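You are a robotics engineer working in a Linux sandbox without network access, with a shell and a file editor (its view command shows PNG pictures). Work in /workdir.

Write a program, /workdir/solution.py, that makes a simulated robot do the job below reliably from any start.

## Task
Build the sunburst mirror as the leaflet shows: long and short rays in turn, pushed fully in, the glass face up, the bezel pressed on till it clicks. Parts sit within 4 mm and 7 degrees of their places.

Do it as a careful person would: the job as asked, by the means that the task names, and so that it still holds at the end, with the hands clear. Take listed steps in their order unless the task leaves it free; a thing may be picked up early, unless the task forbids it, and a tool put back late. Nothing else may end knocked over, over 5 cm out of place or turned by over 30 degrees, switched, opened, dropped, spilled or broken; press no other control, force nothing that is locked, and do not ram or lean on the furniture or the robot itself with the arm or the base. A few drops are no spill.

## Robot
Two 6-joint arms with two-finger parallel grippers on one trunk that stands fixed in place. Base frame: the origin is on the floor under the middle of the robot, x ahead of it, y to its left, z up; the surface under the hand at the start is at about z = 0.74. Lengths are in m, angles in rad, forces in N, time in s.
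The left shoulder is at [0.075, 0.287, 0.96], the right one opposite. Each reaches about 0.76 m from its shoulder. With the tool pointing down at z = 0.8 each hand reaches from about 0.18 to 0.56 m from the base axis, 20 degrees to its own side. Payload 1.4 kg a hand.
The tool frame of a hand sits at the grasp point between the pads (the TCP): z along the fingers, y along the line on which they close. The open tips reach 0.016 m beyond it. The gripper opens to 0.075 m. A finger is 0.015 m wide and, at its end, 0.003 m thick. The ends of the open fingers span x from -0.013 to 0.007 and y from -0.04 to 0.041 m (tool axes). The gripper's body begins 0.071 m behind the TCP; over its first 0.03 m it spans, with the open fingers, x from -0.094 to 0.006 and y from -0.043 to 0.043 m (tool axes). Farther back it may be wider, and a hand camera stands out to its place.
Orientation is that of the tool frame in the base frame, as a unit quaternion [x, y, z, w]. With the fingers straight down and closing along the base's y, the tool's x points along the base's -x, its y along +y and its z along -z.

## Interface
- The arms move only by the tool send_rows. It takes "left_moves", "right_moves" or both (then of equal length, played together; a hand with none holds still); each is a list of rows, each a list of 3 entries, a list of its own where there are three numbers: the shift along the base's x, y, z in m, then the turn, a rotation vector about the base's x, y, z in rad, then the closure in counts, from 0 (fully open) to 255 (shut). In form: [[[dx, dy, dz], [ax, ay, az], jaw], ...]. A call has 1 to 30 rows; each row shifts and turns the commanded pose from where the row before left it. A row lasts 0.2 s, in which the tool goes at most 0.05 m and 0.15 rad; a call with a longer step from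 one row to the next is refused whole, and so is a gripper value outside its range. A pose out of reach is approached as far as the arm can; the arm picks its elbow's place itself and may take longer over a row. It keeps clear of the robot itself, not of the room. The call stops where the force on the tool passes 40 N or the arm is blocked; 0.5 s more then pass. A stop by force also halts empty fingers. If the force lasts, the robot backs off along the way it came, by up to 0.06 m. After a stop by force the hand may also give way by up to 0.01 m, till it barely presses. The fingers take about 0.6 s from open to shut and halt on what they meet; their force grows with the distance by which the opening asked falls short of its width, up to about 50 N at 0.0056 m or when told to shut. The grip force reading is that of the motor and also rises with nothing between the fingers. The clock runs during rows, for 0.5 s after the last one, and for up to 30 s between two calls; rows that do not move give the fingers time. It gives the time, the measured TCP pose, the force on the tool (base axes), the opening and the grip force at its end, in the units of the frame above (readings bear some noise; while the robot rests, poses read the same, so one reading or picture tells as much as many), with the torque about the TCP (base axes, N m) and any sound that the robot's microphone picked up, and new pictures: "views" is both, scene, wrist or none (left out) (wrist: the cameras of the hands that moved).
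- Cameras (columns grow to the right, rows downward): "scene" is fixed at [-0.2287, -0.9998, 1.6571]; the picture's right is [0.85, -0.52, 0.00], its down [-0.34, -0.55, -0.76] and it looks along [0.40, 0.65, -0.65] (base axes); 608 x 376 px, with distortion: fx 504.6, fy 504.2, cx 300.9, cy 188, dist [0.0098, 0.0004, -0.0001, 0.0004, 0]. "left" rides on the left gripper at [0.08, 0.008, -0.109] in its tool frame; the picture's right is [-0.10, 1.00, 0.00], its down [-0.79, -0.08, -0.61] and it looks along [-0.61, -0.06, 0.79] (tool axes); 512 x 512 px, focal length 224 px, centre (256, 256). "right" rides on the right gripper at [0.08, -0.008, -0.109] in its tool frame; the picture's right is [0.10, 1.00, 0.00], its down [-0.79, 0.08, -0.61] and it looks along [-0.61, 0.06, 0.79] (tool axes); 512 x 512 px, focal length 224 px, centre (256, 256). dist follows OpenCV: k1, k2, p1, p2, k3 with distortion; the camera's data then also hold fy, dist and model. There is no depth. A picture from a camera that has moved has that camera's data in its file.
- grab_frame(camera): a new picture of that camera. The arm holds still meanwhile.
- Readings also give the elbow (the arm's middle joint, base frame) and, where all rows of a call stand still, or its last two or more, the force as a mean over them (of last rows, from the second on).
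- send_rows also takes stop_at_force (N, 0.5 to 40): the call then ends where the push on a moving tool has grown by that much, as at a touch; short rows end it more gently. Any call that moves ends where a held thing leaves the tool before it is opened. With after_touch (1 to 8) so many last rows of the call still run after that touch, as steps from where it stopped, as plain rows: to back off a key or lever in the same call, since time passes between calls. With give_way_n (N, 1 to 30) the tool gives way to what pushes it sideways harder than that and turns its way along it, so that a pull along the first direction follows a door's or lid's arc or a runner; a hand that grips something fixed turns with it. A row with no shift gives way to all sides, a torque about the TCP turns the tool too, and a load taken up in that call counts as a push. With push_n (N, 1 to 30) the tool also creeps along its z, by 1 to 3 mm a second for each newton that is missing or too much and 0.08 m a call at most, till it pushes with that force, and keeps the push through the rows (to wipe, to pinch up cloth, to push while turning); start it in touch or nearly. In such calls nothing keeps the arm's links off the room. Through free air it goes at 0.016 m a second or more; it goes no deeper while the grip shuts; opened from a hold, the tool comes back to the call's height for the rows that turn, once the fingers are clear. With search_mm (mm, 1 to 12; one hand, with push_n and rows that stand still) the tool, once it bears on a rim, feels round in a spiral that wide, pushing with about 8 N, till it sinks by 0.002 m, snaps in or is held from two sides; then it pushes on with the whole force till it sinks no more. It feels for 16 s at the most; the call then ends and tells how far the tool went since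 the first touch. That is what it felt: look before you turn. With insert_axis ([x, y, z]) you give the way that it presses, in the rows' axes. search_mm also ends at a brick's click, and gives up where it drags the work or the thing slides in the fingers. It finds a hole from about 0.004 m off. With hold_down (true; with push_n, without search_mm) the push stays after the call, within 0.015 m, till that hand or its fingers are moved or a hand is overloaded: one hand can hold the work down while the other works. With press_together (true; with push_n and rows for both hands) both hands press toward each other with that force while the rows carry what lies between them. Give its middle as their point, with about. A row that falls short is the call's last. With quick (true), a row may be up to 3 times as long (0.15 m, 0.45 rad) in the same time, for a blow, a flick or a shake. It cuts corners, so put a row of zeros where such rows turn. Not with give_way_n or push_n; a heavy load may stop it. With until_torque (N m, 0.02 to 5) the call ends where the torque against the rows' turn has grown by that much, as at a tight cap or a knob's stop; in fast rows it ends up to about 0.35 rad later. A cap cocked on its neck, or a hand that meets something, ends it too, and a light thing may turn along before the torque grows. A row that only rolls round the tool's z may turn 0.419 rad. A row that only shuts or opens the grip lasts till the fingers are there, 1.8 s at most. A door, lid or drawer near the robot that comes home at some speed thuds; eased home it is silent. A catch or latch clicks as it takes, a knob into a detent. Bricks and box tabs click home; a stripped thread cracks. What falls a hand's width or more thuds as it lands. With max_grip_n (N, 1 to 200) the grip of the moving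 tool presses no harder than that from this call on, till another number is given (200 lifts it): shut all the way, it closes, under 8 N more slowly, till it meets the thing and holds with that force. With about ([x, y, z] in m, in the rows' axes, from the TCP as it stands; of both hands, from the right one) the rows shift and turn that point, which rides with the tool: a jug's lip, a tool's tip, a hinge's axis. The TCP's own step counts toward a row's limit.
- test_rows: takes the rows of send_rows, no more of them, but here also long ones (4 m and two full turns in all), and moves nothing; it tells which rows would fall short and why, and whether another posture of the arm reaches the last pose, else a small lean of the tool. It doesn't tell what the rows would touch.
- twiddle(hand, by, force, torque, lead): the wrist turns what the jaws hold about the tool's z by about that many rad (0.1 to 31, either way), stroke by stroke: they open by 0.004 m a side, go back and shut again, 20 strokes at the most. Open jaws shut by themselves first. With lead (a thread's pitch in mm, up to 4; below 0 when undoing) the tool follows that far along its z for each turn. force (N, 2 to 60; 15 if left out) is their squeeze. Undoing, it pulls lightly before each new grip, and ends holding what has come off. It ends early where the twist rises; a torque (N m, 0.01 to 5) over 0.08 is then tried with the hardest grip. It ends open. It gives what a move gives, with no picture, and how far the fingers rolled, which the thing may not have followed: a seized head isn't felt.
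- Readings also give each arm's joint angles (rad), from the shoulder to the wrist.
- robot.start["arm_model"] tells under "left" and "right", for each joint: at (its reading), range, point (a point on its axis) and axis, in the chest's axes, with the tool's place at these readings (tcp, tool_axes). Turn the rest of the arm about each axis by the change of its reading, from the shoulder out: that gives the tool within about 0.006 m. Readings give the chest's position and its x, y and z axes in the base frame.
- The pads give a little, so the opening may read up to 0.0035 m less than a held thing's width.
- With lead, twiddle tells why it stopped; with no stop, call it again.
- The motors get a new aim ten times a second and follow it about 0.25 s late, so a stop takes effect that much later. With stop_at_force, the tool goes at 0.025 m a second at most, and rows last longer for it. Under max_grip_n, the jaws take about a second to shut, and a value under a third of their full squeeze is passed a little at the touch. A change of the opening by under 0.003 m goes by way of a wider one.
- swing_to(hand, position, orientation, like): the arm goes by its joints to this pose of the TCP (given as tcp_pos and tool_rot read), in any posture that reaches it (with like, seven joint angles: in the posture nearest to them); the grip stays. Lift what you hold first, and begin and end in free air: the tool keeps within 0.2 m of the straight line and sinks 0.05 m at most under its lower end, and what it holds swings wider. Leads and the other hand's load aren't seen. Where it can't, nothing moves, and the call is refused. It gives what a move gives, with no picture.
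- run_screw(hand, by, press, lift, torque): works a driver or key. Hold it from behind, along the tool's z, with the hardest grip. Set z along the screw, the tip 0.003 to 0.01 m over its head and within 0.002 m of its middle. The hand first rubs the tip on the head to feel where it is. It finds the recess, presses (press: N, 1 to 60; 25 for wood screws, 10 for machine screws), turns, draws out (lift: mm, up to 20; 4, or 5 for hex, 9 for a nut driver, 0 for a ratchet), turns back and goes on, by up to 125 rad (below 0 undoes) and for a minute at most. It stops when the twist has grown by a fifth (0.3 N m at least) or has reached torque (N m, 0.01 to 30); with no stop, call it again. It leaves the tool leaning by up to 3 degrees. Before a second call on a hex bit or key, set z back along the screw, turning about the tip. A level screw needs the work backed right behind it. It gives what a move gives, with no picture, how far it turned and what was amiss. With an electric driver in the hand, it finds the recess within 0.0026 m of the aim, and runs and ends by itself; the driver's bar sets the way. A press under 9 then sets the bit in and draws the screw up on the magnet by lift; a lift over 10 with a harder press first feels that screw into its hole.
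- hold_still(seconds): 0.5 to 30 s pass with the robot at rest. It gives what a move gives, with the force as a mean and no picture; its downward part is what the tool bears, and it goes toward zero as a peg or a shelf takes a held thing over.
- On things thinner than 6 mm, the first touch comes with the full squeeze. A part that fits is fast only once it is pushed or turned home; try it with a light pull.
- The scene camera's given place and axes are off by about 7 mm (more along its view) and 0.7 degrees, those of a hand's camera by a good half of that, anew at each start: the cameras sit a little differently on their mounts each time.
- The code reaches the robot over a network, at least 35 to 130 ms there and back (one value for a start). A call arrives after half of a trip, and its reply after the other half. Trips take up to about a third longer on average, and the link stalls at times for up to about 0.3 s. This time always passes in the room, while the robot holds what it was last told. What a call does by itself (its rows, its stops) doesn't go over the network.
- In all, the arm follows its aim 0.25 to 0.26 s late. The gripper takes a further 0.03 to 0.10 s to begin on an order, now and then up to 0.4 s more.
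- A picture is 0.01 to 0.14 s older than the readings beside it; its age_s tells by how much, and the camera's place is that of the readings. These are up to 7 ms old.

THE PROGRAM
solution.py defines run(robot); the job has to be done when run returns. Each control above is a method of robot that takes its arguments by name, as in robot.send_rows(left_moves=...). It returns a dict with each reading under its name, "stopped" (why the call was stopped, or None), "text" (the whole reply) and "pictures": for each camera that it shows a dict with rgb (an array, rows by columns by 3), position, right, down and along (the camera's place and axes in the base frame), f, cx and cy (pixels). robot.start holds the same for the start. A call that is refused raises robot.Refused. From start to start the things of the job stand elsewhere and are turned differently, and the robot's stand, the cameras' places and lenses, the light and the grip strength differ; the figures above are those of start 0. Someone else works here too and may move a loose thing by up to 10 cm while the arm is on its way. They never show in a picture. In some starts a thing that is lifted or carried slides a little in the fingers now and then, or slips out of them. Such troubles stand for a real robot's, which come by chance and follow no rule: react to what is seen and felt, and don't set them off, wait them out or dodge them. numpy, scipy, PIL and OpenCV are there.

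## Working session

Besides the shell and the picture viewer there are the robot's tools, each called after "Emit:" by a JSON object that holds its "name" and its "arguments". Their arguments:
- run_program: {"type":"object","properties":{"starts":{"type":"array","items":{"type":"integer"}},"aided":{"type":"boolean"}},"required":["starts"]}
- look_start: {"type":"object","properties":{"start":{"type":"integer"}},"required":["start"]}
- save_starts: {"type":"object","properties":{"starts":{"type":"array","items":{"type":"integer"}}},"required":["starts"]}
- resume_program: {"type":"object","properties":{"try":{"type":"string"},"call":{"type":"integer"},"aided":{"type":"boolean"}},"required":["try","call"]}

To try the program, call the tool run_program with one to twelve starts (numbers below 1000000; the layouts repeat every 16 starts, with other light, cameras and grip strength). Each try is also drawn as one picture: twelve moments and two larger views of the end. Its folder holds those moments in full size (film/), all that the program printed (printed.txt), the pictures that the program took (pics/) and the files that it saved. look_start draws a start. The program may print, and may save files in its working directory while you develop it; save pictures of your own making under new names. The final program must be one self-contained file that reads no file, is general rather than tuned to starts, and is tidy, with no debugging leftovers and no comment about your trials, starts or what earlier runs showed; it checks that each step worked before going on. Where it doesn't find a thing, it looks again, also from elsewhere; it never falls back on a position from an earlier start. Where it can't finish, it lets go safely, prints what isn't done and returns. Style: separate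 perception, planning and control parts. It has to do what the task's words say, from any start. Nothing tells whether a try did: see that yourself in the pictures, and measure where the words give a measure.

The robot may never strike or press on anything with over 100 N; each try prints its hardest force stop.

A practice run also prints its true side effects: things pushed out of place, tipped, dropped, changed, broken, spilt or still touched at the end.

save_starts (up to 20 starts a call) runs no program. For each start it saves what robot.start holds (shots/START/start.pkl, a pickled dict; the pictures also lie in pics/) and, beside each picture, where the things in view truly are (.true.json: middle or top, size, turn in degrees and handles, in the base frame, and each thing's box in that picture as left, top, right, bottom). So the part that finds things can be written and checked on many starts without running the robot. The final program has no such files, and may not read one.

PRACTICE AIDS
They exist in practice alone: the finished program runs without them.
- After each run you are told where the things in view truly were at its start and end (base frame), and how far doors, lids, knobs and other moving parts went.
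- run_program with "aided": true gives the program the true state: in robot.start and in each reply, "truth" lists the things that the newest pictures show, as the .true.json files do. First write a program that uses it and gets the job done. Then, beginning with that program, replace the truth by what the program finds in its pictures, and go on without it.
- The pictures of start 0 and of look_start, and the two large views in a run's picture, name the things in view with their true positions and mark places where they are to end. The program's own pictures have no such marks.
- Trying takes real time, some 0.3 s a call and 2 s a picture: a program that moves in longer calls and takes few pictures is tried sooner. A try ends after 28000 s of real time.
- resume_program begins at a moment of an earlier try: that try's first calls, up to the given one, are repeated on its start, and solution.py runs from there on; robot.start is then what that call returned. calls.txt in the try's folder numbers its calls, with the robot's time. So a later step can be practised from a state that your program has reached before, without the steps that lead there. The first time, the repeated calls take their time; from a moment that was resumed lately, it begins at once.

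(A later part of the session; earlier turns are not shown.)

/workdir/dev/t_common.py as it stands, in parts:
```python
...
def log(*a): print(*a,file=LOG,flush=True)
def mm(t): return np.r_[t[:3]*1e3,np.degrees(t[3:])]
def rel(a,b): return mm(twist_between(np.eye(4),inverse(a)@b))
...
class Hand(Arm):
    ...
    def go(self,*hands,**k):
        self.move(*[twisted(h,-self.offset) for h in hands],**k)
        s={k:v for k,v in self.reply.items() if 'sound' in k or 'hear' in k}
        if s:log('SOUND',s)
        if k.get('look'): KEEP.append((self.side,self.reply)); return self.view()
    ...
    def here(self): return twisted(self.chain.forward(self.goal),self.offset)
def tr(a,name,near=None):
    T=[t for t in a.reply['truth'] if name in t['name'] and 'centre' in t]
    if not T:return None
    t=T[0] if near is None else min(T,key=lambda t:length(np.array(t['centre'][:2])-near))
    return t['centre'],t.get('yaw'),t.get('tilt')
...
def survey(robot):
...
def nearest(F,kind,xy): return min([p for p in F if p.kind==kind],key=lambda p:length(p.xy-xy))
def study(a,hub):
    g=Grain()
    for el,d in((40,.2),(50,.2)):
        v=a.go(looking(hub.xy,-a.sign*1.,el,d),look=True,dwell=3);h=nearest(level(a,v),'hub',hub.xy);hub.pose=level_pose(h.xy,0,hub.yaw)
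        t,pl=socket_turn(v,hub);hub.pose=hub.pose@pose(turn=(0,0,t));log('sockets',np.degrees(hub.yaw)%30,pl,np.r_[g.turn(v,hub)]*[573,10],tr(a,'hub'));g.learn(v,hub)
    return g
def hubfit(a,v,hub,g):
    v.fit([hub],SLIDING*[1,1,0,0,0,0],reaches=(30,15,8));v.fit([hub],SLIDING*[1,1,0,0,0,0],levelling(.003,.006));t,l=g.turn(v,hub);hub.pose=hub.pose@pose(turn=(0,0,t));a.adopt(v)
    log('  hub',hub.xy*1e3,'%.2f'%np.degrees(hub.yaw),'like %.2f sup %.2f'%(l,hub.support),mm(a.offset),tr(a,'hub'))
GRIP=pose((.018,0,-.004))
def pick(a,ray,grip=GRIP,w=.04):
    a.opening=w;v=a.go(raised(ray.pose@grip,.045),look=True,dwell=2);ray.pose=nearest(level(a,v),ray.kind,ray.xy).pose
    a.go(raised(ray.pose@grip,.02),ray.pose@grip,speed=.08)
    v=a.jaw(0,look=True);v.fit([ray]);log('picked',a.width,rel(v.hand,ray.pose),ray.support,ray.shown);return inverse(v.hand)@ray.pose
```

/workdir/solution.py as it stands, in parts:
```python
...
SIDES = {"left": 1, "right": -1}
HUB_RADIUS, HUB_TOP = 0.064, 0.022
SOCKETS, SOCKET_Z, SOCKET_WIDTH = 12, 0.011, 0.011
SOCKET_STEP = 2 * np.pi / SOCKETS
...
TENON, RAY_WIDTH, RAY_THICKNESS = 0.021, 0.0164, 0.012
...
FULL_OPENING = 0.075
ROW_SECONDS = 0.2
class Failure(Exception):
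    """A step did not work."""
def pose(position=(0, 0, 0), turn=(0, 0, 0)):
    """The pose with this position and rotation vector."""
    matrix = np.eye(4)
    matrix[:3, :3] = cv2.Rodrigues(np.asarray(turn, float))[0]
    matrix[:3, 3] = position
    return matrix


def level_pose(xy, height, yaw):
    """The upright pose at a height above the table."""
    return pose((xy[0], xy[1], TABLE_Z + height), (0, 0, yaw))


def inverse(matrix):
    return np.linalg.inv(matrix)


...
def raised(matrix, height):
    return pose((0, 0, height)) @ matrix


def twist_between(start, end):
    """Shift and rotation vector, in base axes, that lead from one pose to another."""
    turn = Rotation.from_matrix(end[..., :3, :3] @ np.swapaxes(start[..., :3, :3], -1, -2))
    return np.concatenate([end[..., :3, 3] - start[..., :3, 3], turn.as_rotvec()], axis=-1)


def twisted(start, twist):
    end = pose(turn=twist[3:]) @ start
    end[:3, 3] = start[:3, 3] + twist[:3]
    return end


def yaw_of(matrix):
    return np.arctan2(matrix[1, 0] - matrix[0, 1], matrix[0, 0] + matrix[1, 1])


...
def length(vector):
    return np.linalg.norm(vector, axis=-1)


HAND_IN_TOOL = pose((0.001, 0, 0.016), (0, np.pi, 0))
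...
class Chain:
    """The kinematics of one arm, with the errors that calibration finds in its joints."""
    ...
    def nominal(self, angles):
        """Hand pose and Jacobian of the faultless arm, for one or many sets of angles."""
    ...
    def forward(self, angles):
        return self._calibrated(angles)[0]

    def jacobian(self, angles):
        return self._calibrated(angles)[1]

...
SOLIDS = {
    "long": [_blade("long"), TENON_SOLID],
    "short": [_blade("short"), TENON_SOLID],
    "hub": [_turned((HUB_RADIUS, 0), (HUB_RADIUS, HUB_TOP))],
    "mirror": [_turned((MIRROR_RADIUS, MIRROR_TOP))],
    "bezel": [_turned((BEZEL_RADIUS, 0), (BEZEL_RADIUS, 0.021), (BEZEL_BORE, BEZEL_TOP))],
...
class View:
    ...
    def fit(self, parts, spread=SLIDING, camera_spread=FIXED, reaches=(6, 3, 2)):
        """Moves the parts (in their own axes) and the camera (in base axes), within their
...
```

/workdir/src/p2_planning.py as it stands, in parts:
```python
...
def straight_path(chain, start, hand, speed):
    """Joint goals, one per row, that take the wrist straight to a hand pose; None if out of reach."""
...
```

```bash
cd /workdir; cat src/p2_planning.py src/p3_control.py dev/t_common.py dev/t_ins.py
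```

```text
# ======================================================================================
# Planning
# ======================================================================================

def straight_path(chain, start, hand, speed):
    """Joint goals, one per row, that take the wrist straight to a hand pose; None if out of reach."""
    end, room = chain.solve(hand)
    if room < -0.03:
        return None
    first = chain.forward(start)
    distance = max(length(hand[:3, 3] - first[:3, 3]), 0.3 * np.abs(end - start)[4:].max())
    shares = np.linspace(0, 1, int(distance / (speed * ROW_SECONDS)) + 2)[1:, None]
    blend = start + shares * (end - start)
    hands = chain.forward(blend)
    wrists = (1 - shares) * transform(first, WRIST_IN_HAND) + shares * transform(hand, WRIST_IN_HAND)
    hands[:, :3, 3] = wrists - hands[:, :3, :3] @ WRIST_IN_HAND
    path, room = chain.solve(hands)
    return np.where(room[:, None] > -0.03, path, blend)


# ======================================================================================
# Control
# ======================================================================================

class Arm:
    """Drives one arm in joint space. Friction makes each joint stop short of its aim, so the
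    aim leads the goal by an amount that is learnt for each joint and direction."""

    WRIST_LAG = np.array([0, 0, 0, 0.2, 0.2, 0.2])
    STIFFNESS = np.array([80.0, 80.0, 80.0, 10.0, 10.0, 10.0])

    def __init__(self, robot, side):
        self.robot, self.side, self.sign = robot, side, SIDES[side]
        self.chain = Chain(robot.start, side)
        self.leads = np.array([[-0.007, -0.024, -0.019, -0.011, -0.012, -0.012],
                               [0.006, 0.020, 0.011, 0.013, 0.012, 0.012]])
        self.aim, self.goal = self.chain.zero.copy(), self.chain.zero.copy()
        self.direction = np.zeros(6)
        self.opening = FULL_OPENING
        self._read(robot.start)

    def _read(self, reply):
        self.reply = reply
        self.angles = np.array(reply[self.side + "_joint angles"])[Chain.JOINTS]
        self.width = reply[self.side + "_grip_width"]
        self.force = np.array(reply.get(self.side + "_mean force", reply[self.side + "_contact_force"]))

    @property
    def hand(self):
        return self.chain.forward(self.angles)

    def _tool(self, angles):
        return self.chain.nominal(angles)[0] @ inverse(HAND_IN_TOOL)

    def _lead(self):
        return self.leads.mean(axis=0) + self.direction * (self.leads[1] - self.leads[0]) / 2

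    def _send(self, aims, look=False, **options):
        """Sends the motors through these aims, one row each unless a step is too long."""
        jaw = float(np.clip(255 * (1 - self.opening / FULL_OPENING), 0, 255))
        rows = []
        for aim in np.clip(aims, self.chain.low + 0.04, self.chain.high - 0.04):
            step = twist_between(self._tool(self.aim), self._tool(aim))
            count = int(max(length(step[:3]) / 0.049, length(step[3:]) / 0.148)) + 1
            rows += [[(step[:3] / count).tolist(), (step[3:] / count).tolist(), jaw]] * count
            self.aim = aim
        for first in range(0, len(rows), 30):
            views = {"views": "wrist"} if look and first + 30 >= len(rows) else {}
            self._read(self.robot.send_rows(**{self.side + "_moves": rows[first:first + 30]}, **views, **options))
            trouble = self.reply["stopped"] or next((key for key in self.reply if "out of reach" in key), None)
            if trouble:
                self._rest_here()
                raise Failure(f"the {self.side} arm stopped: {trouble}")

    def _rest_here(self):
        """A stop leaves the aim unknown; this sets it to where the arm is."""
        self.aim = np.clip(self.angles, self.chain.low + 0.05, self.chain.high - 0.05)
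        self.goal, self.direction = self.aim.copy(), np.zeros(6)
        tool = self._tool(self.aim)
        try:
            self._read(self.robot.swing_to(hand=self.side, position=tool[:3, 3].tolist(),
                                           orientation=Rotation.from_matrix(tool[:3, :3]).as_quat().tolist(),
                                           like=self.reply[self.side + "_joint angles"]))
        except self.robot.Refused:
            pass

    def follow(self, path, force=(0, 0, 0), dwell=1, look=False, learn=True, **options):
        """Moves through joint goals, one per row, pushing with this force (N) at the fingertips."""
        aims, start = [], self.goal
        for goal in path:
            change = goal - self.goal
            self.direction = np.clip(self.direction + change / 0.0015, -1, 1)
            self.goal = goal
            rest = goal + self._lead() + self.chain.jacobian(goal)[:3].T @ force / self.STIFFNESS
            aims.append(rest + self.WRIST_LAG * change / ROW_SECONDS)
        self._send(aims + [rest] * max(dwell, 1), look, **options)
        if learn and not np.any(force):
            slid = (np.abs(self.direction) == 1) & (np.abs(self.goal - start) > 0.02)
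            for joint in np.flatnonzero(slid):
                shortfall = np.clip(self.goal[joint] - self.angles[joint], -0.008, 0.008)
                self.leads[int(self.direction[joint] > 0), joint] += 0.4 * shortfall

    def move(self, *hands, speed=0.2, **options):
        """Takes the hand along straight lines through these poses."""
        path, angles = [], self.goal
        for hand in hands:
            leg = straight_path(self.chain, angles, hand, speed)
            if leg is None:
                raise Failure(f"the {self.side} arm cannot reach {hand[:3, 3].round(3)}")
            path.extend(leg)
            angles = leg[-1]
        self.follow(path, **options)

import pickle
np.set_printoptions(suppress=True,linewidth=200,precision=1)
LOG=open('log.txt','w');KEEP=[]
def log(*a): print(*a,file=LOG,flush=True)
def mm(t): return np.r_[t[:3]*1e3,np.degrees(t[3:])]
def rel(a,b): return mm(twist_between(np.eye(4),inverse(a)@b))
def pitched(h,deg): return h@pose(turn=(0,-np.radians(deg),0))
class Hand(Arm):
    offset=np.zeros(6)
    def view(self):
        return View(self.reply['pictures'][self.side],twisted(self.hand,self.offset),self.mount,self.tint,self.width)
    def adopt(self,v): self.offset=twist_between(self.hand,v.hand)
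    def go(self,*hands,**k):
        self.move(*[twisted(h,-self.offset) for h in hands],**k)
        s={k:v for k,v in self.reply.items() if 'sound' in k or 'hear' in k}
        if s:log('SOUND',s)
        if k.get('look'): KEEP.append((self.side,self.reply)); return self.view()
    def jaw(self,w,**k):
        self.opening=w;self.follow([self.goal],dwell=2,**k)
        if k.get('look'): KEEP.append((self.side,self.reply)); return self.view()
    @property
    def here(self): return twisted(self.chain.forward(self.goal),self.offset)
def tr(a,name,near=None):
    T=[t for t in a.reply['truth'] if name in t['name'] and 'centre' in t]
    if not T:return None
    t=T[0] if near is None else min(T,key=lambda t:length(np.array(t['centre'][:2])-near))
    return t['centre'],t.get('yaw'),t.get('tilt')
def P(a,x,y,h,yaw,pitch): return pitched(level_pose((x,a.sign*y),h,a.sign*np.radians(yaw)),pitch)
def looking(xy,az,el,d):
    pitch=90-el+27-37.7;el=np.radians(el)
    return pitched(level_pose(xy-heading(az)*d*np.cos(el),d*np.sin(el)+.01,az),pitch)@pose((.079,0,-.125))
def survey(robot):
    arms={s:Hand(robot,s) for s in SIDES};shots=[]
    for a in arms.values(): a.move(P(a,.27,.36,.17,0,0))
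    for a in arms.values():
        got=[]
        for v in ((.28,.14,.18,-15,0),(.39,.10,.17,-25,20),(.38,.16,.15,-95,5),(.39,.38,.17,10,20),(.37,.36,.16,85,5)):
            a.move(P(a,*v),look=True,dwell=3); got.append((a.angles,a.reply['pictures'][a.side]))
        a.move(P(a,.27,.36,.17,0,0))
        p=robot.start['pictures'][a.side];m0=inverse(a.chain.hand)@pose(p['position'],Rotation.from_matrix(np.array([p['right'],p['down'],p['along']]).T).as_rotvec())
        a.tint=table_tint([g[1] for g in got]);a.mount=find_mount([g[1] for g in got],m0,a.tint)
        for q,p in got+[(a.chain.zero,p)]:
            v=View(p,a.chain.forward(q),a.mount,a.tint,.075)
            v.fit(find_parts(v,.4),SLIDING,levelling(.02,.06),(8,6,4,2));F=find_parts(v);v.fit(F,SLIDING,levelling(.01,.03));shots.append((a.chain,q,v,F))
    calibrate(shots);parts=[]
    for p in sorted([(length(p.centre-v.camera[:3,3]),i,p) for _,_,v,F in shots for i,p in enumerate(F)]):
        if not any(length(o.xy-p[2].xy)<.02 for o in parts):parts.append(p[2])
    log(len(parts),'parts')
    return arms,parts
def level(a,v):
    F=find_parts(v,.6);v.fit(F,SLIDING,levelling(.003,.01));a.adopt(v);log('  level',len(F),mm(a.offset));return F
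def nearest(F,kind,xy): return min([p for p in F if p.kind==kind],key=lambda p:length(p.xy-xy))
def study(a,hub):
    g=Grain()
    for el,d in((40,.2),(50,.2)):
        v=a.go(looking(hub.xy,-a.sign*1.,el,d),look=True,dwell=3);h=nearest(level(a,v),'hub',hub.xy);hub.pose=level_pose(h.xy,0,hub.yaw)
        t,pl=socket_turn(v,hub);hub.pose=hub.pose@pose(turn=(0,0,t));log('sockets',np.degrees(hub.yaw)%30,pl,np.r_[g.turn(v,hub)]*[573,10],tr(a,'hub'));g.learn(v,hub)
    return g
def hubfit(a,v,hub,g):
    v.fit([hub],SLIDING*[1,1,0,0,0,0],reaches=(30,15,8));v.fit([hub],SLIDING*[1,1,0,0,0,0],levelling(.003,.006));t,l=g.turn(v,hub);hub.pose=hub.pose@pose(turn=(0,0,t));a.adopt(v)
    log('  hub',hub.xy*1e3,'%.2f'%np.degrees(hub.yaw),'like %.2f sup %.2f'%(l,hub.support),mm(a.offset),tr(a,'hub'))
GRIP=pose((.018,0,-.004))
def pick(a,ray,grip=GRIP,w=.04):
    a.opening=w;v=a.go(raised(ray.pose@grip,.045),look=True,dwell=2);ray.pose=nearest(level(a,v),ray.kind,ray.xy).pose
    a.go(raised(ray.pose@grip,.02),ray.pose@grip,speed=.08)
    v=a.jaw(0,look=True);v.fit([ray]);log('picked',a.width,rel(v.hand,ray.pose),ray.support,ray.shown);return inverse(v.hand)@ray.pose
def run(robot):
    try: main(robot)
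    finally: pickle.dump((robot.start,KEEP,STATE),open('keep.pkl','wb'))
STATE={}
def main(robot):
    arms,parts=survey(robot);a=arms['left'];hub=nearest(parts,'hub',np.zeros(2));g=study(a,hub)
    STATE.update({s:(b.mount,b.tint,b.chain.errors) for s,b in arms.items()})
    ray=nearest(parts,'long',np.array([.36,.28]));a.go(raised(ray.pose@GRIP,.1))
    held=pick(a,ray)
    k=round((np.radians(75)-hub.yaw)/SOCKET_STEP)
    sock=lambda:hub.pose@pose(turn=(0,0,k*SOCKET_STEP))@pose((HUB_RADIUS,0,SOCKET_Z))
    v=a.go(raised(a.here,.04),sock()@pose((.03,0,.035))@inverse(held),look=True,dwell=2);hubfit(a,v,hub,g)
    v=a.go(sock()@pose((.03,0,-.006))@inverse(held),speed=.06,look=True,dwell=2);hubfit(a,v,hub,g);log(tr(a,'gold',a.here[:2,3]))
    v=a.jaw(.026,look=True);hubfit(a,v,hub,g)
    v=a.jaw(0,look=True);hubfit(a,v,hub,g);r=v.hand@held;ray.pose=level_pose(r[:2,3],.006,yaw_of(r));v.fit([ray]);held=inverse(v.hand)@ray.pose;log('regrip',rel(v.hand,ray.pose),ray.support)
    for x in (27,26,25,24,22,19,16,12,8,4,0,-3,-6):
        v=a.go(sock()@pose((x/1e3,0,0))@inverse(held),speed=.02,look=True,dwell=3);hubfit(a,v,hub,g)
        ray.pose=v.hand@held;e=rel(sock(),ray.pose);ray.solids=SOLIDS['long'][:1] if x<24 else SOLIDS['long'];v.fit([ray])
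        log(x,e,'seen',rel(sock(),ray.pose)[[0,1,5]],'F',a.force,tr(a,'gold',a.here[:2,3]))
    log(a.reply['text'][:1500])
    v=a.jaw(.03,look=True);v=a.go(raised(a.here,.05),look=True);hubfit(a,v,hub,g);log(tr(a,'gold',a.here[:2,3]))
```

View /workdir/dev/layouts.png

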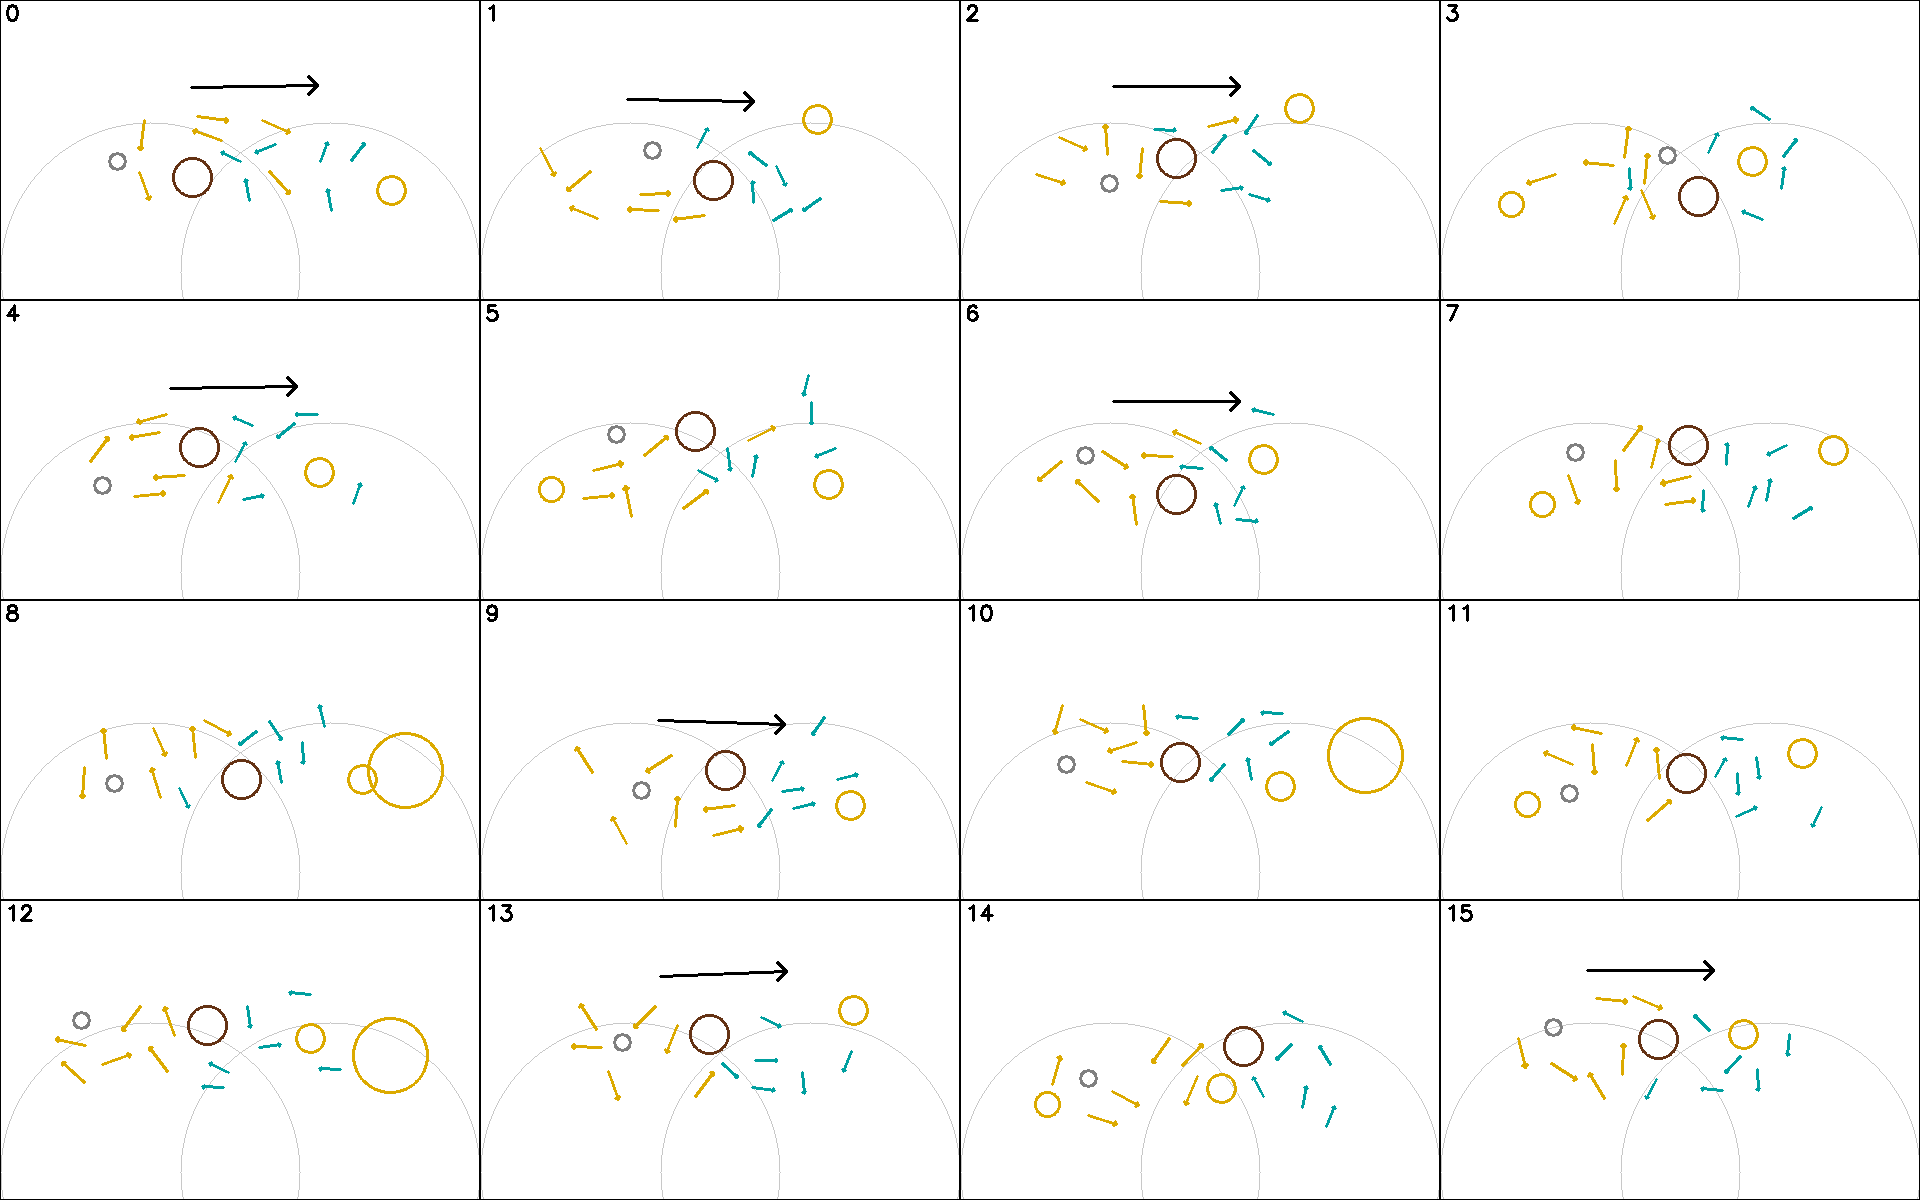

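```bash
cd /workdir; cat runs/013_start8/log.txt | cut -c1-220 | head -70; cat dev/fa.py; cat dev/t_fine.py; cat dev/lib.py
```

```text
from lib import *
st,R=pickle.load(open(sorted(glob.glob('runs/*/fine.pkl'))[-1],'rb'));ch=Chain(st,'left')
for t in sorted(set(r[1] for r in R)):
  Y=[r for r in R if r[1]==t];j=abs(Y[-1][2]-Y[0][2]).argmax();f=lambda g:' '.join('%3d'%round(g(r)) for r in Y)
  print(t,j,'\n aim',f(lambda r:(r[2]-Y[0][2])[j]*1e3),'\n q  ',f(lambda r:(r[5]-Y[0][2])[j]*1e3),'\n a-q',f(lambda r:(r[2]-r[5])[j]*1e3),'\n tau',f(lambda r:-((ch.jacobian(r[5]).T@np.r_[r[8],r[9]])[j])/(.08 if j<3 else .01)))
def run(robot):
    R=[]
    arms={s:Hand(robot,s) for s in SIDES}
    for a in arms.values(): a.move(P(a,.27,.36,.17,0,0))
    a=arms['left']
    def rec(tag): R.append((a.side,tag,a.aim.copy(),a.goal.copy(),a.direction.copy(),a.angles.copy(),a.reply[a.side+'_tcp_pos'],a.reply[a.side+'_tool_rot'],a.force,a.reply[a.side+'_torque']))
    for tag,j,step,n,rows,dw in (('a',2,1,30,1,5),('b',2,5,10,1,5),('c',2,5,10,8,5),('d',1,-1,30,1,5),('e',1,-5,10,8,5),('f',2,1,30,1,1),('g',3,2,25,1,5)):
        a.move(P(a,.43,.11,.07,70,0),dwell=3);g=a.goal.copy();g[j]+=.03*np.sign(step);a.follow(np.linspace(a.goal,g,5)[1:],dwell=5);rec(tag)
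        for i in range(n+4):
            aim=a.aim.copy();aim[j]+=step/1e3*(i<n);a._send(list(np.linspace(a.aim,aim,rows+1)[1:])+[aim]*dw);rec(tag)
    pickle.dump((robot.start,R),open('fine.pkl','wb'))
import pickle,sys,glob,time
for _f in ('p0_base','p1_perception','p2_planning','p3_control','p4_job'):
    if glob.glob(f'/workdir/src/{_f}.py'): exec(compile(open(f'/workdir/src/{_f}.py').read(),f'/workdir/src/{_f}.py','exec'))
np.set_printoptions(suppress=True,linewidth=200,precision=2)
KIND={'mirror hub':'hub','long gold ray':'long','short teal ray':'short','round mirror':'mirror','gold bezel':'bezel'}
def true_parts(truth): return [Part.lying(KIND[t['name']],np.array(t['centre'][:2]),np.radians(t['yaw'])) for t in truth if t['name'] in KIND and 'yaw' in t]
def load(s):
    f=glob.glob(f'/workdir/runs/0[01][09]_start{s}/survey.pkl')[0]
    st,log=pickle.load(open(f,'rb'))
    T=[]
    for r in [st]+[r for _,r in log]:
        for t in r['truth']:
            if 'centre' in t and 'yaw' in t and not any(o['name']==t['name'] and np.allclose(o['centre'],t['centre'],atol=.003) for o in T):T.append(t)
    return st,log,T
def draw(v,parts,scale=2,rows=350,text=True):
    im=cv2.resize(np.clip(v.rgb[:rows,:,::-1]*180,0,255).astype(np.uint8),None,fx=scale,fy=scale,interpolation=cv2.INTER_CUBIC)
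    for p in parts:
        P,n=v.outline(p)
        for u in (v.project(P)+.5)*scale:
            if 0<=u[0]<im.shape[1] and 0<=u[1]<im.shape[0]: im[int(u[1]),int(u[0])]=(0,0,255)
        if text: cv2.putText(im,'%d'%(p.support*100),tuple(np.clip(v.project(p.centre)*scale+10,-999,9999).astype(int).tolist()),0,.45,(255,0,0),1)
    return im
def sheet(ims,cols,out='/workdir/dev/m.jpg'):
    ims=list(ims)
    while len(ims)%cols: ims.append(np.zeros_like(ims[0]))
    cv2.imwrite(out,np.vstack([np.hstack(ims[i:i+cols]) for i in range(0,len(ims),cols)]))
def campose(p): return pose(p['position'],Rotation.from_matrix(np.array([p['right'],p['down'],p['along']]).T).as_rotvec())
def masks(v,rows=350):
    im=np.clip(v.rgb[:rows,:,::-1]*180,0,255).astype(np.uint8)
    for k,c in dict(table=(200,255,200),hub=(0,0,255),long=(0,255,255),short=(255,255,0),mirror=(255,0,0)).items(): im[v.masks[k][:rows]]=c
    im[v.open[:rows]==0]//=2
    return im
```

```bash
cd /workdir; cat > src/p3_control.py <<'EOF'


# ======================================================================================
# Control
# ======================================================================================

class Friction:
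    """How far each motor's aim has to lead its joint: a bias that drifts, plus the drag against
    the way it moves. A Kalman filter follows both from where the joints come to rest."""

    SCATTER = np.array([0.001, 0.003, 0.003, 0.005, 0.003, 0.003])
    DRIFT = np.diag([0.0006, 0.0001]) ** 2

    def __init__(self):
        self.terms = np.array([[0, -0.0045, -0.004, 0, 0, 0], [0.007, 0.017, 0.014, 0.009, 0.012, 0.012]]).T
        self.doubts = np.tile(np.eye(2) * 0.003 ** 2, (6, 1, 1))

    def lead(self, angles, direction):
        load = np.array([0, 0.014 * np.sin(angles[1]), 0, 0, 0, 0])
        return self.terms[:, 0] + direction * (self.terms[:, 1] + load)

    def learn(self, shortfall, direction, slid):
        self.doubts += self.DRIFT
        for joint in np.flatnonzero(slid):
            seen = np.array([1, direction[joint]])
            gain = self.doubts[joint] @ seen / (seen @ self.doubts[joint] @ seen + self.SCATTER[joint] ** 2)
            self.terms[joint] += gain * np.clip(shortfall[joint], -0.008, 0.008)
            self.doubts[joint] -= np.outer(gain, seen @ self.doubts[joint])


class Arm:
    """Drives the soft, sticky joints of one arm."""

    WRIST_LAG = np.array([0, 0, 0, 0.2, 0.2, 0.2])
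    STIFFNESS = np.array([80.0, 80.0, 80.0, 10.0, 10.0, 10.0])
    LEAST_STEP = 0.002

    def __init__(self, robot, side):
        self.robot, self.side, self.sign = robot, side, SIDES[side]
        self.chain, self.friction = Chain(robot.start, side), Friction()
        self.aim, self.opening = self.chain.zero.copy(), FULL_OPENING
        self._read(robot.start)

    def _read(self, reply):
        self.reply = reply
        self.angles = np.array(reply[self.side + "_joint angles"])[Chain.JOINTS]
        self.width = reply[self.side + "_grip_width"]
        self.force = np.array(reply.get(self.side + "_mean force", reply[self.side + "_contact_force"]))

    def _tool(self, angles):
        return self.chain.nominal(angles)[0] @ inverse(HAND_IN_TOOL)

    def _send(self, aims, look=False, **options):
        """Sends the motors through these aims, one row each unless a step is too long."""
        jaw = float(np.clip(255 * (1 - self.opening / FULL_OPENING), 0, 255))
        rows = []
        for aim in np.clip(aims, self.chain.low + 0.04, self.chain.high - 0.04):
            step = twist_between(self._tool(self.aim), self._tool(aim))
            count = int(max(length(step[:3]) / 0.049, length(step[3:]) / 0.148)) + 1
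            rows += [[(step[:3] / count).tolist(), (step[3:] / count).tolist(), jaw]] * count
            self.aim = aim
        for first in range(0, len(rows), 30):
            views = {"views": "wrist"} if look and first + 30 >= len(rows) else {}
            self._read(self.robot.send_rows(**{self.side + "_moves": rows[first:first + 30]}, **views, **options))
            trouble = self.reply["stopped"] or next((key for key in self.reply if "out of reach" in key), None)
            if trouble:
                self._rest_here()
                raise Failure(f"the {self.side} arm stopped: {trouble}")

    def _rest_here(self):
        """A stop leaves the aim unknown; this sets it to where the arm is."""
        self.aim = np.clip(self.angles, self.chain.low + 0.05, self.chain.high - 0.05)
        self.friction = Friction()
        tool = self._tool(self.aim)
        try:
            self._read(self.robot.swing_to(hand=self.side, position=tool[:3, 3].tolist(),
                                           orientation=Rotation.from_matrix(tool[:3, :3]).as_quat().tolist(),
                                           like=self.reply[self.side + "_joint angles"]))
        except self.robot.Refused:
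            pass

    def follow(self, path, force=(0, 0, 0), dwell=3, look=False, free=True, **options):
        """Moves through joint goals, one per row, pushing with this force (N) at the fingertips.
        Only moves in free air teach the friction."""
        aims, last, trailing = [], self.angles, self.angles
        for goal in path:
            trailing = np.clip(trailing, goal - 0.015, goal + 0.015)
            direction = np.clip((direction if aims else 0) + (goal - last) / self.LEAST_STEP, -1, 1)
            rest = goal + self.friction.lead(goal, direction) + self.chain.jacobian(goal)[:3].T @ force / self.STIFFNESS
            aims.append(rest + self.WRIST_LAG * (goal - last) / ROW_SECONDS)
            last = goal
        self._send(aims + [rest] * dwell, look, **options)
        self.friction.learn(last - self.angles, direction, free & (dwell >= 3) & ((last - trailing) * direction > 0.0149))

    def move(self, *hands, speed=0.2, **options):
        """Takes the hand along straight lines through these poses."""
        path, angles = [], self.angles
        for hand in hands:
            leg = straight_path(self.chain, angles, hand, speed)
            if leg is None:
                raise Failure(f"the {self.side} arm cannot reach {hand[:3, 3].round(3)}")
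            path.extend(leg)
            angles = leg[-1]
        self.follow(path, **options)
EOF
cat >> src/p2_planning.py <<'EOF'


def trimming_step(jacobian, hand, held, goal, tolerance, scatter):
    """The small joint step that best brings a held frame within its tolerance of the goal.
    Every joint that moves adds its scatter, so as few as will do are used."""
    now = hand @ held
    motion = np.r_[jacobian[:3] + np.cross(jacobian[3:].T, now[:3, 3] - hand[:3, 3]).T, jacobian[3:]]
    weighted = np.kron(np.eye(2), goal[:3, :3].T) / tolerance[:, None]
    motion, miss = weighted @ motion, weighted @ twist_between(now, goal)
    best, least = np.zeros(6), miss @ miss
    for moving in np.array(list(np.ndindex((2,) * 6)))[1:]:
        step = np.linalg.lstsq(motion * moving, miss, rcond=None)[0]
        left = np.sum((miss - motion @ step) ** 2) + np.sum((motion * moving * scatter) ** 2)
        if left < least and np.all(np.abs(step) >= moving * scatter - 1e-9):
            best, least = step, left
    return best
EOF
python3 - <<'EOF'
import re
s=open('dev/t_common.py').read()
s=s.replace("    offset=np.zeros(6)\n","    offset=np.zeros(6)\n    @property\n    def hand(self): return self.chain.forward(self.angles)\n    def _read(self,r):\n        Arm._read(self,r)\n        new=[k for k in r if k not in KEYS and not k.startswith(('left_','right_'))]\n        if new and r is not self.robot.start:log('KEYS',{k:r[k] for k in new})\n")
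s=s.replace("self.follow([self.goal],dwell=2,**k)","self.follow([self.angles],dwell=2,**k)").replace("twisted(self.chain.forward(self.goal),self.offset)","twisted(self.hand,self.offset)")
s=s.replace("""        s={k:v for k,v in self.reply.items() if 'sound' in k or 'hear' in k}
        if s:log('SOUND',s)
""","")
s+='''KEYS={'time_s','text','stopped','pictures','truth','chest position','chest axes'}
def trim(a,held,goal,tol,n=4):
    for i in range(n):
        e=twist_between(np.eye(4),inverse(goal)@a.here@held)
        st=trimming_step(a.chain.jacobian(a.angles),a.here,held,goal,np.array(tol),Friction.SCATTER*1.3)
        log('   trim',mm(e),st*1e3)
        if length(e/tol)<1 or not st.any():return
        q=a.angles;a.follow([q+st/2,q+st]);log('      got',(a.angles-q)*1e3)
def look(a): return a.jaw(a.opening,look=True)
'''
open('dev/t_common.py','w').write(s)
EOF
cat > dev/t_ins.py <<'EOF'
def main(robot):
    arms,parts=survey(robot);a=arms['left'];hub=nearest(parts,'hub',np.zeros(2));g=study(a,hub)
    STATE.update({s:(b.mount,b.tint,b.chain.errors) for s,b in arms.items()})
    ray=nearest(parts,'long',np.array([.36,.28]));a.go(raised(ray.pose@GRIP,.1))
    held=pick(a,ray)
    k=round((np.radians(90)-hub.yaw)/SOCKET_STEP)
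    sock=lambda:hub.pose@pose(turn=(0,0,k*SOCKET_STEP))@pose((HUB_RADIUS,0,SOCKET_Z))
    v=a.go(raised(a.here,.04),sock()@pose((.03,0,.035))@inverse(held),look=True);hubfit(a,v,hub,g)
    v=a.go(sock()@pose((.03,0,-.006))@inverse(held),speed=.06,look=True,free=False);hubfit(a,v,hub,g);log(tr(a,'gold',a.here[:2,3]))
    a.jaw(.026)
    v=a.jaw(0,look=True);hubfit(a,v,hub,g);r=v.hand@held;ray.pose=level_pose(r[:2,3],.006,yaw_of(r));v.fit([ray]);held=inverse(v.hand)@ray.pose;log('regrip',rel(v.hand,ray.pose),ray.support)
    tip=held@pose((-TENON,0,0));tol=[.003,.0007,.0007,.04,.03,.03]
    a.go(sock()@pose((.005,0,0))@inverse(tip),speed=.02)
    for i in range(2):
        trim(a,tip,sock()@pose((.004,0,0)),tol);v=look(a);hubfit(a,v,hub,g);log(rel(sock(),a.here@tip),tr(a,'gold',a.here[:2,3]))
    for x in (20,16,12,8,4,0,-3,-6):
        v=a.go(sock()@pose((x/1e3,0,0))@inverse(held),speed=.02,look=True,free=False);hubfit(a,v,hub,g)
        ray.pose=v.hand@held;e=rel(sock(),ray.pose);ray.solids=SOLIDS['long'][:1] if x<24 else SOLIDS['long'];v.fit([ray])
        log(x,e,'seen',rel(sock(),ray.pose)[[0,1,5]],'F',a.force,tr(a,'gold',a.here[:2,3]))
    v=a.jaw(.03,look=True);v=a.go(raised(a.here,.05),look=True);hubfit(a,v,hub,g);log(tr(a,'gold',a.here[:2,3]))
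EOF
cat src/p[0-3]*.py dev/t_common.py dev/t_ins.py > solution.py
```

```text
(no output)
```

Emit:
{"name": "run_program", "arguments": {"starts": [8], "aided": true}}

```text
start 8: the program crashed; ended at 0 s after 0 calls; force stops 0; side effects: none; picture: runs/015_start8/film.png
truly, at the start (base frame, m): mirror hub middle [0.37, -0.005, 0.752], turned -88.0 degrees; long gold ray middle [0.494, 0.269, 0.746], turned -157.0 degrees; short teal ray middle [0.507, -0.026, 0.746], turned 127.0 degrees; long gold ray middle [0.358, 0.521, 0.746], turned 176.0 degrees; short teal ray middle [0.392, -0.133, 0.746], turned 11.0 degrees; long gold ray middle [0.541, 0.076, 0.746], turned -119.0 degrees; short teal ray middle [0.307, 0.186, 0.746], turned -154.0 degrees; long gold ray middle [0.491, 0.153, 0.746], turned 5.0 degrees; short teal ray middle [0.457, -0.21, 0.746], turned -176.0 degrees; long gold ray middle [0.486, 0.45, 0.746], turned 7.0 degrees; short teal ray middle [0.579, -0.274, 0.746], turned 14.0 degrees; long gold ray middle [0.357, 0.28, 0.746], turned 17.0 degrees; short teal ray middle [0.532, -0.119, 0.746], turned -144.0 degrees; round mirror middle [0.355, 0.42, 0.747], turned -180.0 degrees; gold bezel middle [0.367, -0.407, 0.752], turned 118.0 degrees; oak table top middle [0.4, -0.55, 0.796], turned -90.0 degrees
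truly, at the end (base frame, m): mirror hub middle [0.37, -0.005, 0.752], turned -88.0 degrees; long gold ray middle [0.494, 0.269, 0.746], turned -157.0 degrees; short teal ray middle [0.507, -0.026, 0.746], turned 127.0 degrees; long gold ray middle [0.358, 0.521, 0.746], turned 176.0 degrees; short teal ray middle [0.392, -0.133, 0.746], turned 11.0 degrees; long gold ray middle [0.541, 0.076, 0.746], turned -119.0 degrees; short teal ray middle [0.307, 0.186, 0.746], turned -154.0 degrees; long gold ray middle [0.491, 0.153, 0.746], turned 5.0 degrees; short teal ray middle [0.457, -0.21, 0.746], turned -176.0 degrees; long gold ray middle [0.486, 0.45, 0.746], turned 7.0 degrees; short teal ray middle [0.579, -0.274, 0.746], turned 14.0 degrees; long gold ray middle [0.357, 0.28, 0.746], turned 17.0 degrees; short teal ray middle [0.532, -0.119, 0.746], turned -144.0 degrees; round mirror middle [0.355, 0.42, 0.747], turned -180.0 degrees; gold bezel middle [0.367, -0.407, 0.752], turned 118.0 degrees; oak table top middle [0.4, -0.55, 0.796], turned -90.0 degrees
Traceback (most recent call last):
KeyError: 'run'
```

```bash
cd /workdir; cat $(ls -d runs/* | tail -1)/log.txt | tr -s ' '
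```

```text
(no output)
```

```bash
cd /workdir; cat >> dev/t_common.py <<'EOF'
STATE={}
def run(robot):
    try: main(robot)
    finally: pickle.dump((robot.start,KEEP,STATE),open('keep.pkl','wb'))
EOF
cat src/p[0-3]*.py dev/t_common.py dev/t_ins.py > solution.py
```

```text
(no output)
```

Emit:
{"name": "run_program", "arguments": {"starts": [8], "aided": true}}

```text
start 8: the program crashed; ended at 62 s after 20 calls; force stops 0; side effects: sb ray11 is still touched; picture: runs/016_start8/film.png
truly, at the start (base frame, m): mirror hub middle [0.37, -0.005, 0.752], turned -88.0 degrees; long gold ray middle [0.494, 0.269, 0.746], turned -157.0 degrees; short teal ray middle [0.507, -0.026, 0.746], turned 127.0 degrees; long gold ray middle [0.358, 0.521, 0.746], turned 176.0 degrees; short teal ray middle [0.392, -0.133, 0.746], turned 11.0 degrees; long gold ray middle [0.541, 0.076, 0.746], turned -119.0 degrees; short teal ray middle [0.307, 0.186, 0.746], turned -154.0 degrees; long gold ray middle [0.491, 0.153, 0.746], turned 5.0 degrees; short teal ray middle [0.457, -0.21, 0.746], turned -176.0 degrees; long gold ray middle [0.486, 0.45, 0.746], turned 7.0 degrees; short teal ray middle [0.579, -0.274, 0.746], turned 14.0 degrees; long gold ray middle [0.357, 0.28, 0.746], turned 17.0 degrees; short teal ray middle [0.532, -0.119, 0.746], turned -144.0 degrees; round mirror middle [0.355, 0.42, 0.747], turned -180.0 degrees; gold bezel middle [0.367, -0.407, 0.752], turned 118.0 degrees; oak table top middle [0.4, -0.55, 0.796], turned -90.0 degrees
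truly, at the end (base frame, m): mirror hub middle [0.37, -0.005, 0.752], turned -88.0 degrees; long gold ray middle [0.494, 0.269, 0.746], turned -157.0 degrees; short teal ray middle [0.507, -0.026, 0.746], turned 127.0 degrees; long gold ray middle [0.358, 0.521, 0.746], turned 176.0 degrees; short teal ray middle [0.392, -0.133, 0.746], turned 11.0 degrees; long gold ray middle [0.541, 0.076, 0.746], turned -119.0 degrees; short teal ray middle [0.307, 0.186, 0.746], turned -154.0 degrees; long gold ray middle [0.491, 0.153, 0.746], turned 5.0 degrees; short teal ray middle [0.457, -0.21, 0.746], turned -176.0 degrees; long gold ray middle [0.486, 0.45, 0.746], turned 7.0 degrees; short teal ray middle [0.579, -0.274, 0.746], turned 14.0 degrees; long gold ray middle [0.358, 0.278, 0.746], turned 18.0 degrees; round mirror middle [0.355, 0.42, 0.747], turned -180.0 degrees; gold bezel middle [0.367, -0.407, 0.752], turned 118.0 degrees; oak table top middle [0.4, -0.55, 0.796], turned -90.0 degrees; stopper pack middle [0.335, 0.61, 0.75], turned -95.0 degrees
truly, parts that move: brown mailer right inner wall turns from 90 (shut) to 0 (open) degrees: -0 at the start, -0 to -0 on the way, -0 at the end
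Traceback (most recent call last):
  File "solution.py", line 779, in run
    try: main(robot)
         ~~~~^^^^^^^
  File "solution.py", line 788, in main
    v=a.go(raised(a.here,.04),sock()@pose((.03,0,.035))@inverse(held),look=True);hubfit(a,v,hub,g)
  File "solution.py", line 717, in go
    self.move(*[twisted(h,-self.offset) for h in hands],**k)
    ~~~~~~~~~^^^^^^^^^^^^^^^^^^^^^^^^^^^^^^^^^^^^^^^^^^^^^^^
  File "solution.py", line 693, in move
    raise Failure(f"the {self.side} arm cannot reach {hand[:3, 3].round(3)}")
<run_path>.Failure: the left arm cannot reach [0.4 0.1 0.8]
```

```bash
cd /workdir; cat $(ls -d runs/* | tail -1)/log.txt | tr -s ' '
```

```text
KEYS {"left joints allow a turn about the tool's z of": [1.92, -2.443]}
KEYS {"right joints allow a turn about the tool's z of": [2.443, -1.92]}
KEYS {"left joints allow a turn about the tool's z of": [2.443, -1.745]}
KEYS {"left joints allow a turn about the tool's z of": [2.269, -1.92]}
KEYS {"left joints allow a turn about the tool's z of": [0.873, -3.316]}
KEYS {"left joints allow a turn about the tool's z of": [2.094, -2.094]}
KEYS {"left joints allow a turn about the tool's z of": [3.491, -0.698]}
KEYS {"left joints allow a turn about the tool's z of": [1.92, -2.443]}
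KEYS {"right joints allow a turn about the tool's z of": [1.745, -2.443]}
KEYS {"right joints allow a turn about the tool's z of": [1.92, -2.269]}
KEYS {"right joints allow a turn about the tool's z of": [3.316, -0.873]}
KEYS {"right joints allow a turn about the tool's z of": [2.094, -2.094]}
KEYS {"right joints allow a turn about the tool's z of": [0.698, -3.491]}
KEYS {"right joints allow a turn about the tool's z of": [2.443, -1.92]}
15 parts
KEYS {"left joints allow a turn about the tool's z of": [1.92, -2.269]}
 level 3 [ 0.3 0.4 -3.2 0.6 -0.4 0. ]
sockets 2.2785389421449183 0.1780265187378356 [0. 0.] ([0.37, -0.005, 0.752], -88.0, 0)
KEYS {"left joints allow a turn about the tool's z of": [1.92, -2.269]}
 level 3 [ 0.3 0.5 -3. 0.7 -0.5 -0. ]
sockets 2.139029333898962 0.10033205811979154 [0.3 9.3] ([0.37, -0.005, 0.752], -88.0, 0)
KEYS {"left joints allow a turn about the tool's z of": [2.443, -1.745]}
KEYS {"left joints allow a turn about the tool's z of": [2.443, -1.745]}
 level 5 [ 1. -0.9 -0.7 -0. -0.8 0. ]
KEYS {"left joints allow a turn about the tool's z of": [2.443, -1.745]}
KEYS {"left joints allow a turn about the tool's z of": [2.443, -1.745]}
picked 0.0159 [-17.9 -0.3 4.4 0.3 -0.1 0.6] 0.9445677818260179 0.5753424657534246
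```

```bash
cd /workdir; sed -i "s/np.array(\[.36,.28\])/np.array([.49,.15])/; s/np.radians(90)-hub.yaw/np.radians(65)-hub.yaw/" dev/t_ins.py; sed -i "s/k.startswith(('left_','right_'))/k.startswith(('left_','right_','left joints','right joints'))/" dev/t_common.py
cat src/p[0-3]*.py dev/t_common.py dev/t_ins.py > solution.py
```

```text
(no output)
```

Emit:
{"name": "run_program", "arguments": {"starts": [8], "aided": true}}

```text
start 8: the program ran to its end; ended at 99 s after 43 calls; force stops 0; side effects: none; picture: runs/017_start8/film.png
truly, at the start (base frame, m): mirror hub middle [0.37, -0.005, 0.752], turned -88.0 degrees; long gold ray middle [0.494, 0.269, 0.746], turned -157.0 degrees; short teal ray middle [0.507, -0.026, 0.746], turned 127.0 degrees; long gold ray middle [0.358, 0.521, 0.746], turned 176.0 degrees; short teal ray middle [0.392, -0.133, 0.746], turned 11.0 degrees; long gold ray middle [0.541, 0.076, 0.746], turned -119.0 degrees; short teal ray middle [0.307, 0.186, 0.746], turned -154.0 degrees; long gold ray middle [0.491, 0.153, 0.746], turned 5.0 degrees; short teal ray middle [0.457, -0.21, 0.746], turned -176.0 degrees; long gold ray middle [0.486, 0.45, 0.746], turned 7.0 degrees; short teal ray middle [0.579, -0.274, 0.746], turned 14.0 degrees; long gold ray middle [0.357, 0.28, 0.746], turned 17.0 degrees; short teal ray middle [0.532, -0.119, 0.746], turned -144.0 degrees; round mirror middle [0.355, 0.42, 0.747], turned -180.0 degrees; gold bezel middle [0.367, -0.407, 0.752], turned 118.0 degrees; oak table top middle [0.4, -0.55, 0.796], turned -90.0 degrees
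truly, at the end (base frame, m): mirror hub middle [0.365, -0.008, 0.752], turned -86.0 degrees; long gold ray middle [0.494, 0.269, 0.746], turned -157.0 degrees; short teal ray middle [0.507, -0.026, 0.746], turned 127.0 degrees; long gold ray middle [0.358, 0.521, 0.746], turned 176.0 degrees; short teal ray middle [0.392, -0.133, 0.746], turned 11.0 degrees; long gold ray middle [0.541, 0.076, 0.746], turned -119.0 degrees; short teal ray middle [0.307, 0.186, 0.746], turned -154.0 degrees; long gold ray middle [0.405, 0.076, 0.75], turned 66.0 degrees; short teal ray middle [0.457, -0.21, 0.746], turned -176.0 degrees; long gold ray middle [0.486, 0.45, 0.746], turned 7.0 degrees; short teal ray middle [0.579, -0.274, 0.746], turned 14.0 degrees; long gold ray middle [0.357, 0.28, 0.746], turned 17.0 degrees; round mirror middle [0.355, 0.42, 0.747], turned -180.0 degrees; gold bezel middle [0.367, -0.407, 0.752], turned 118.0 degrees; leaflet middle [0.662, 0.11, 0.887], turned -90.0 degrees; oak table top middle [0.4, -0.55, 0.796], turned -90.0 degrees
truly, parts that move: brown mailer right inner wall turns from 90 (shut) to 0 (open) degrees: -0 at the start, -0 to -0 on the way, -0 at the end
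```

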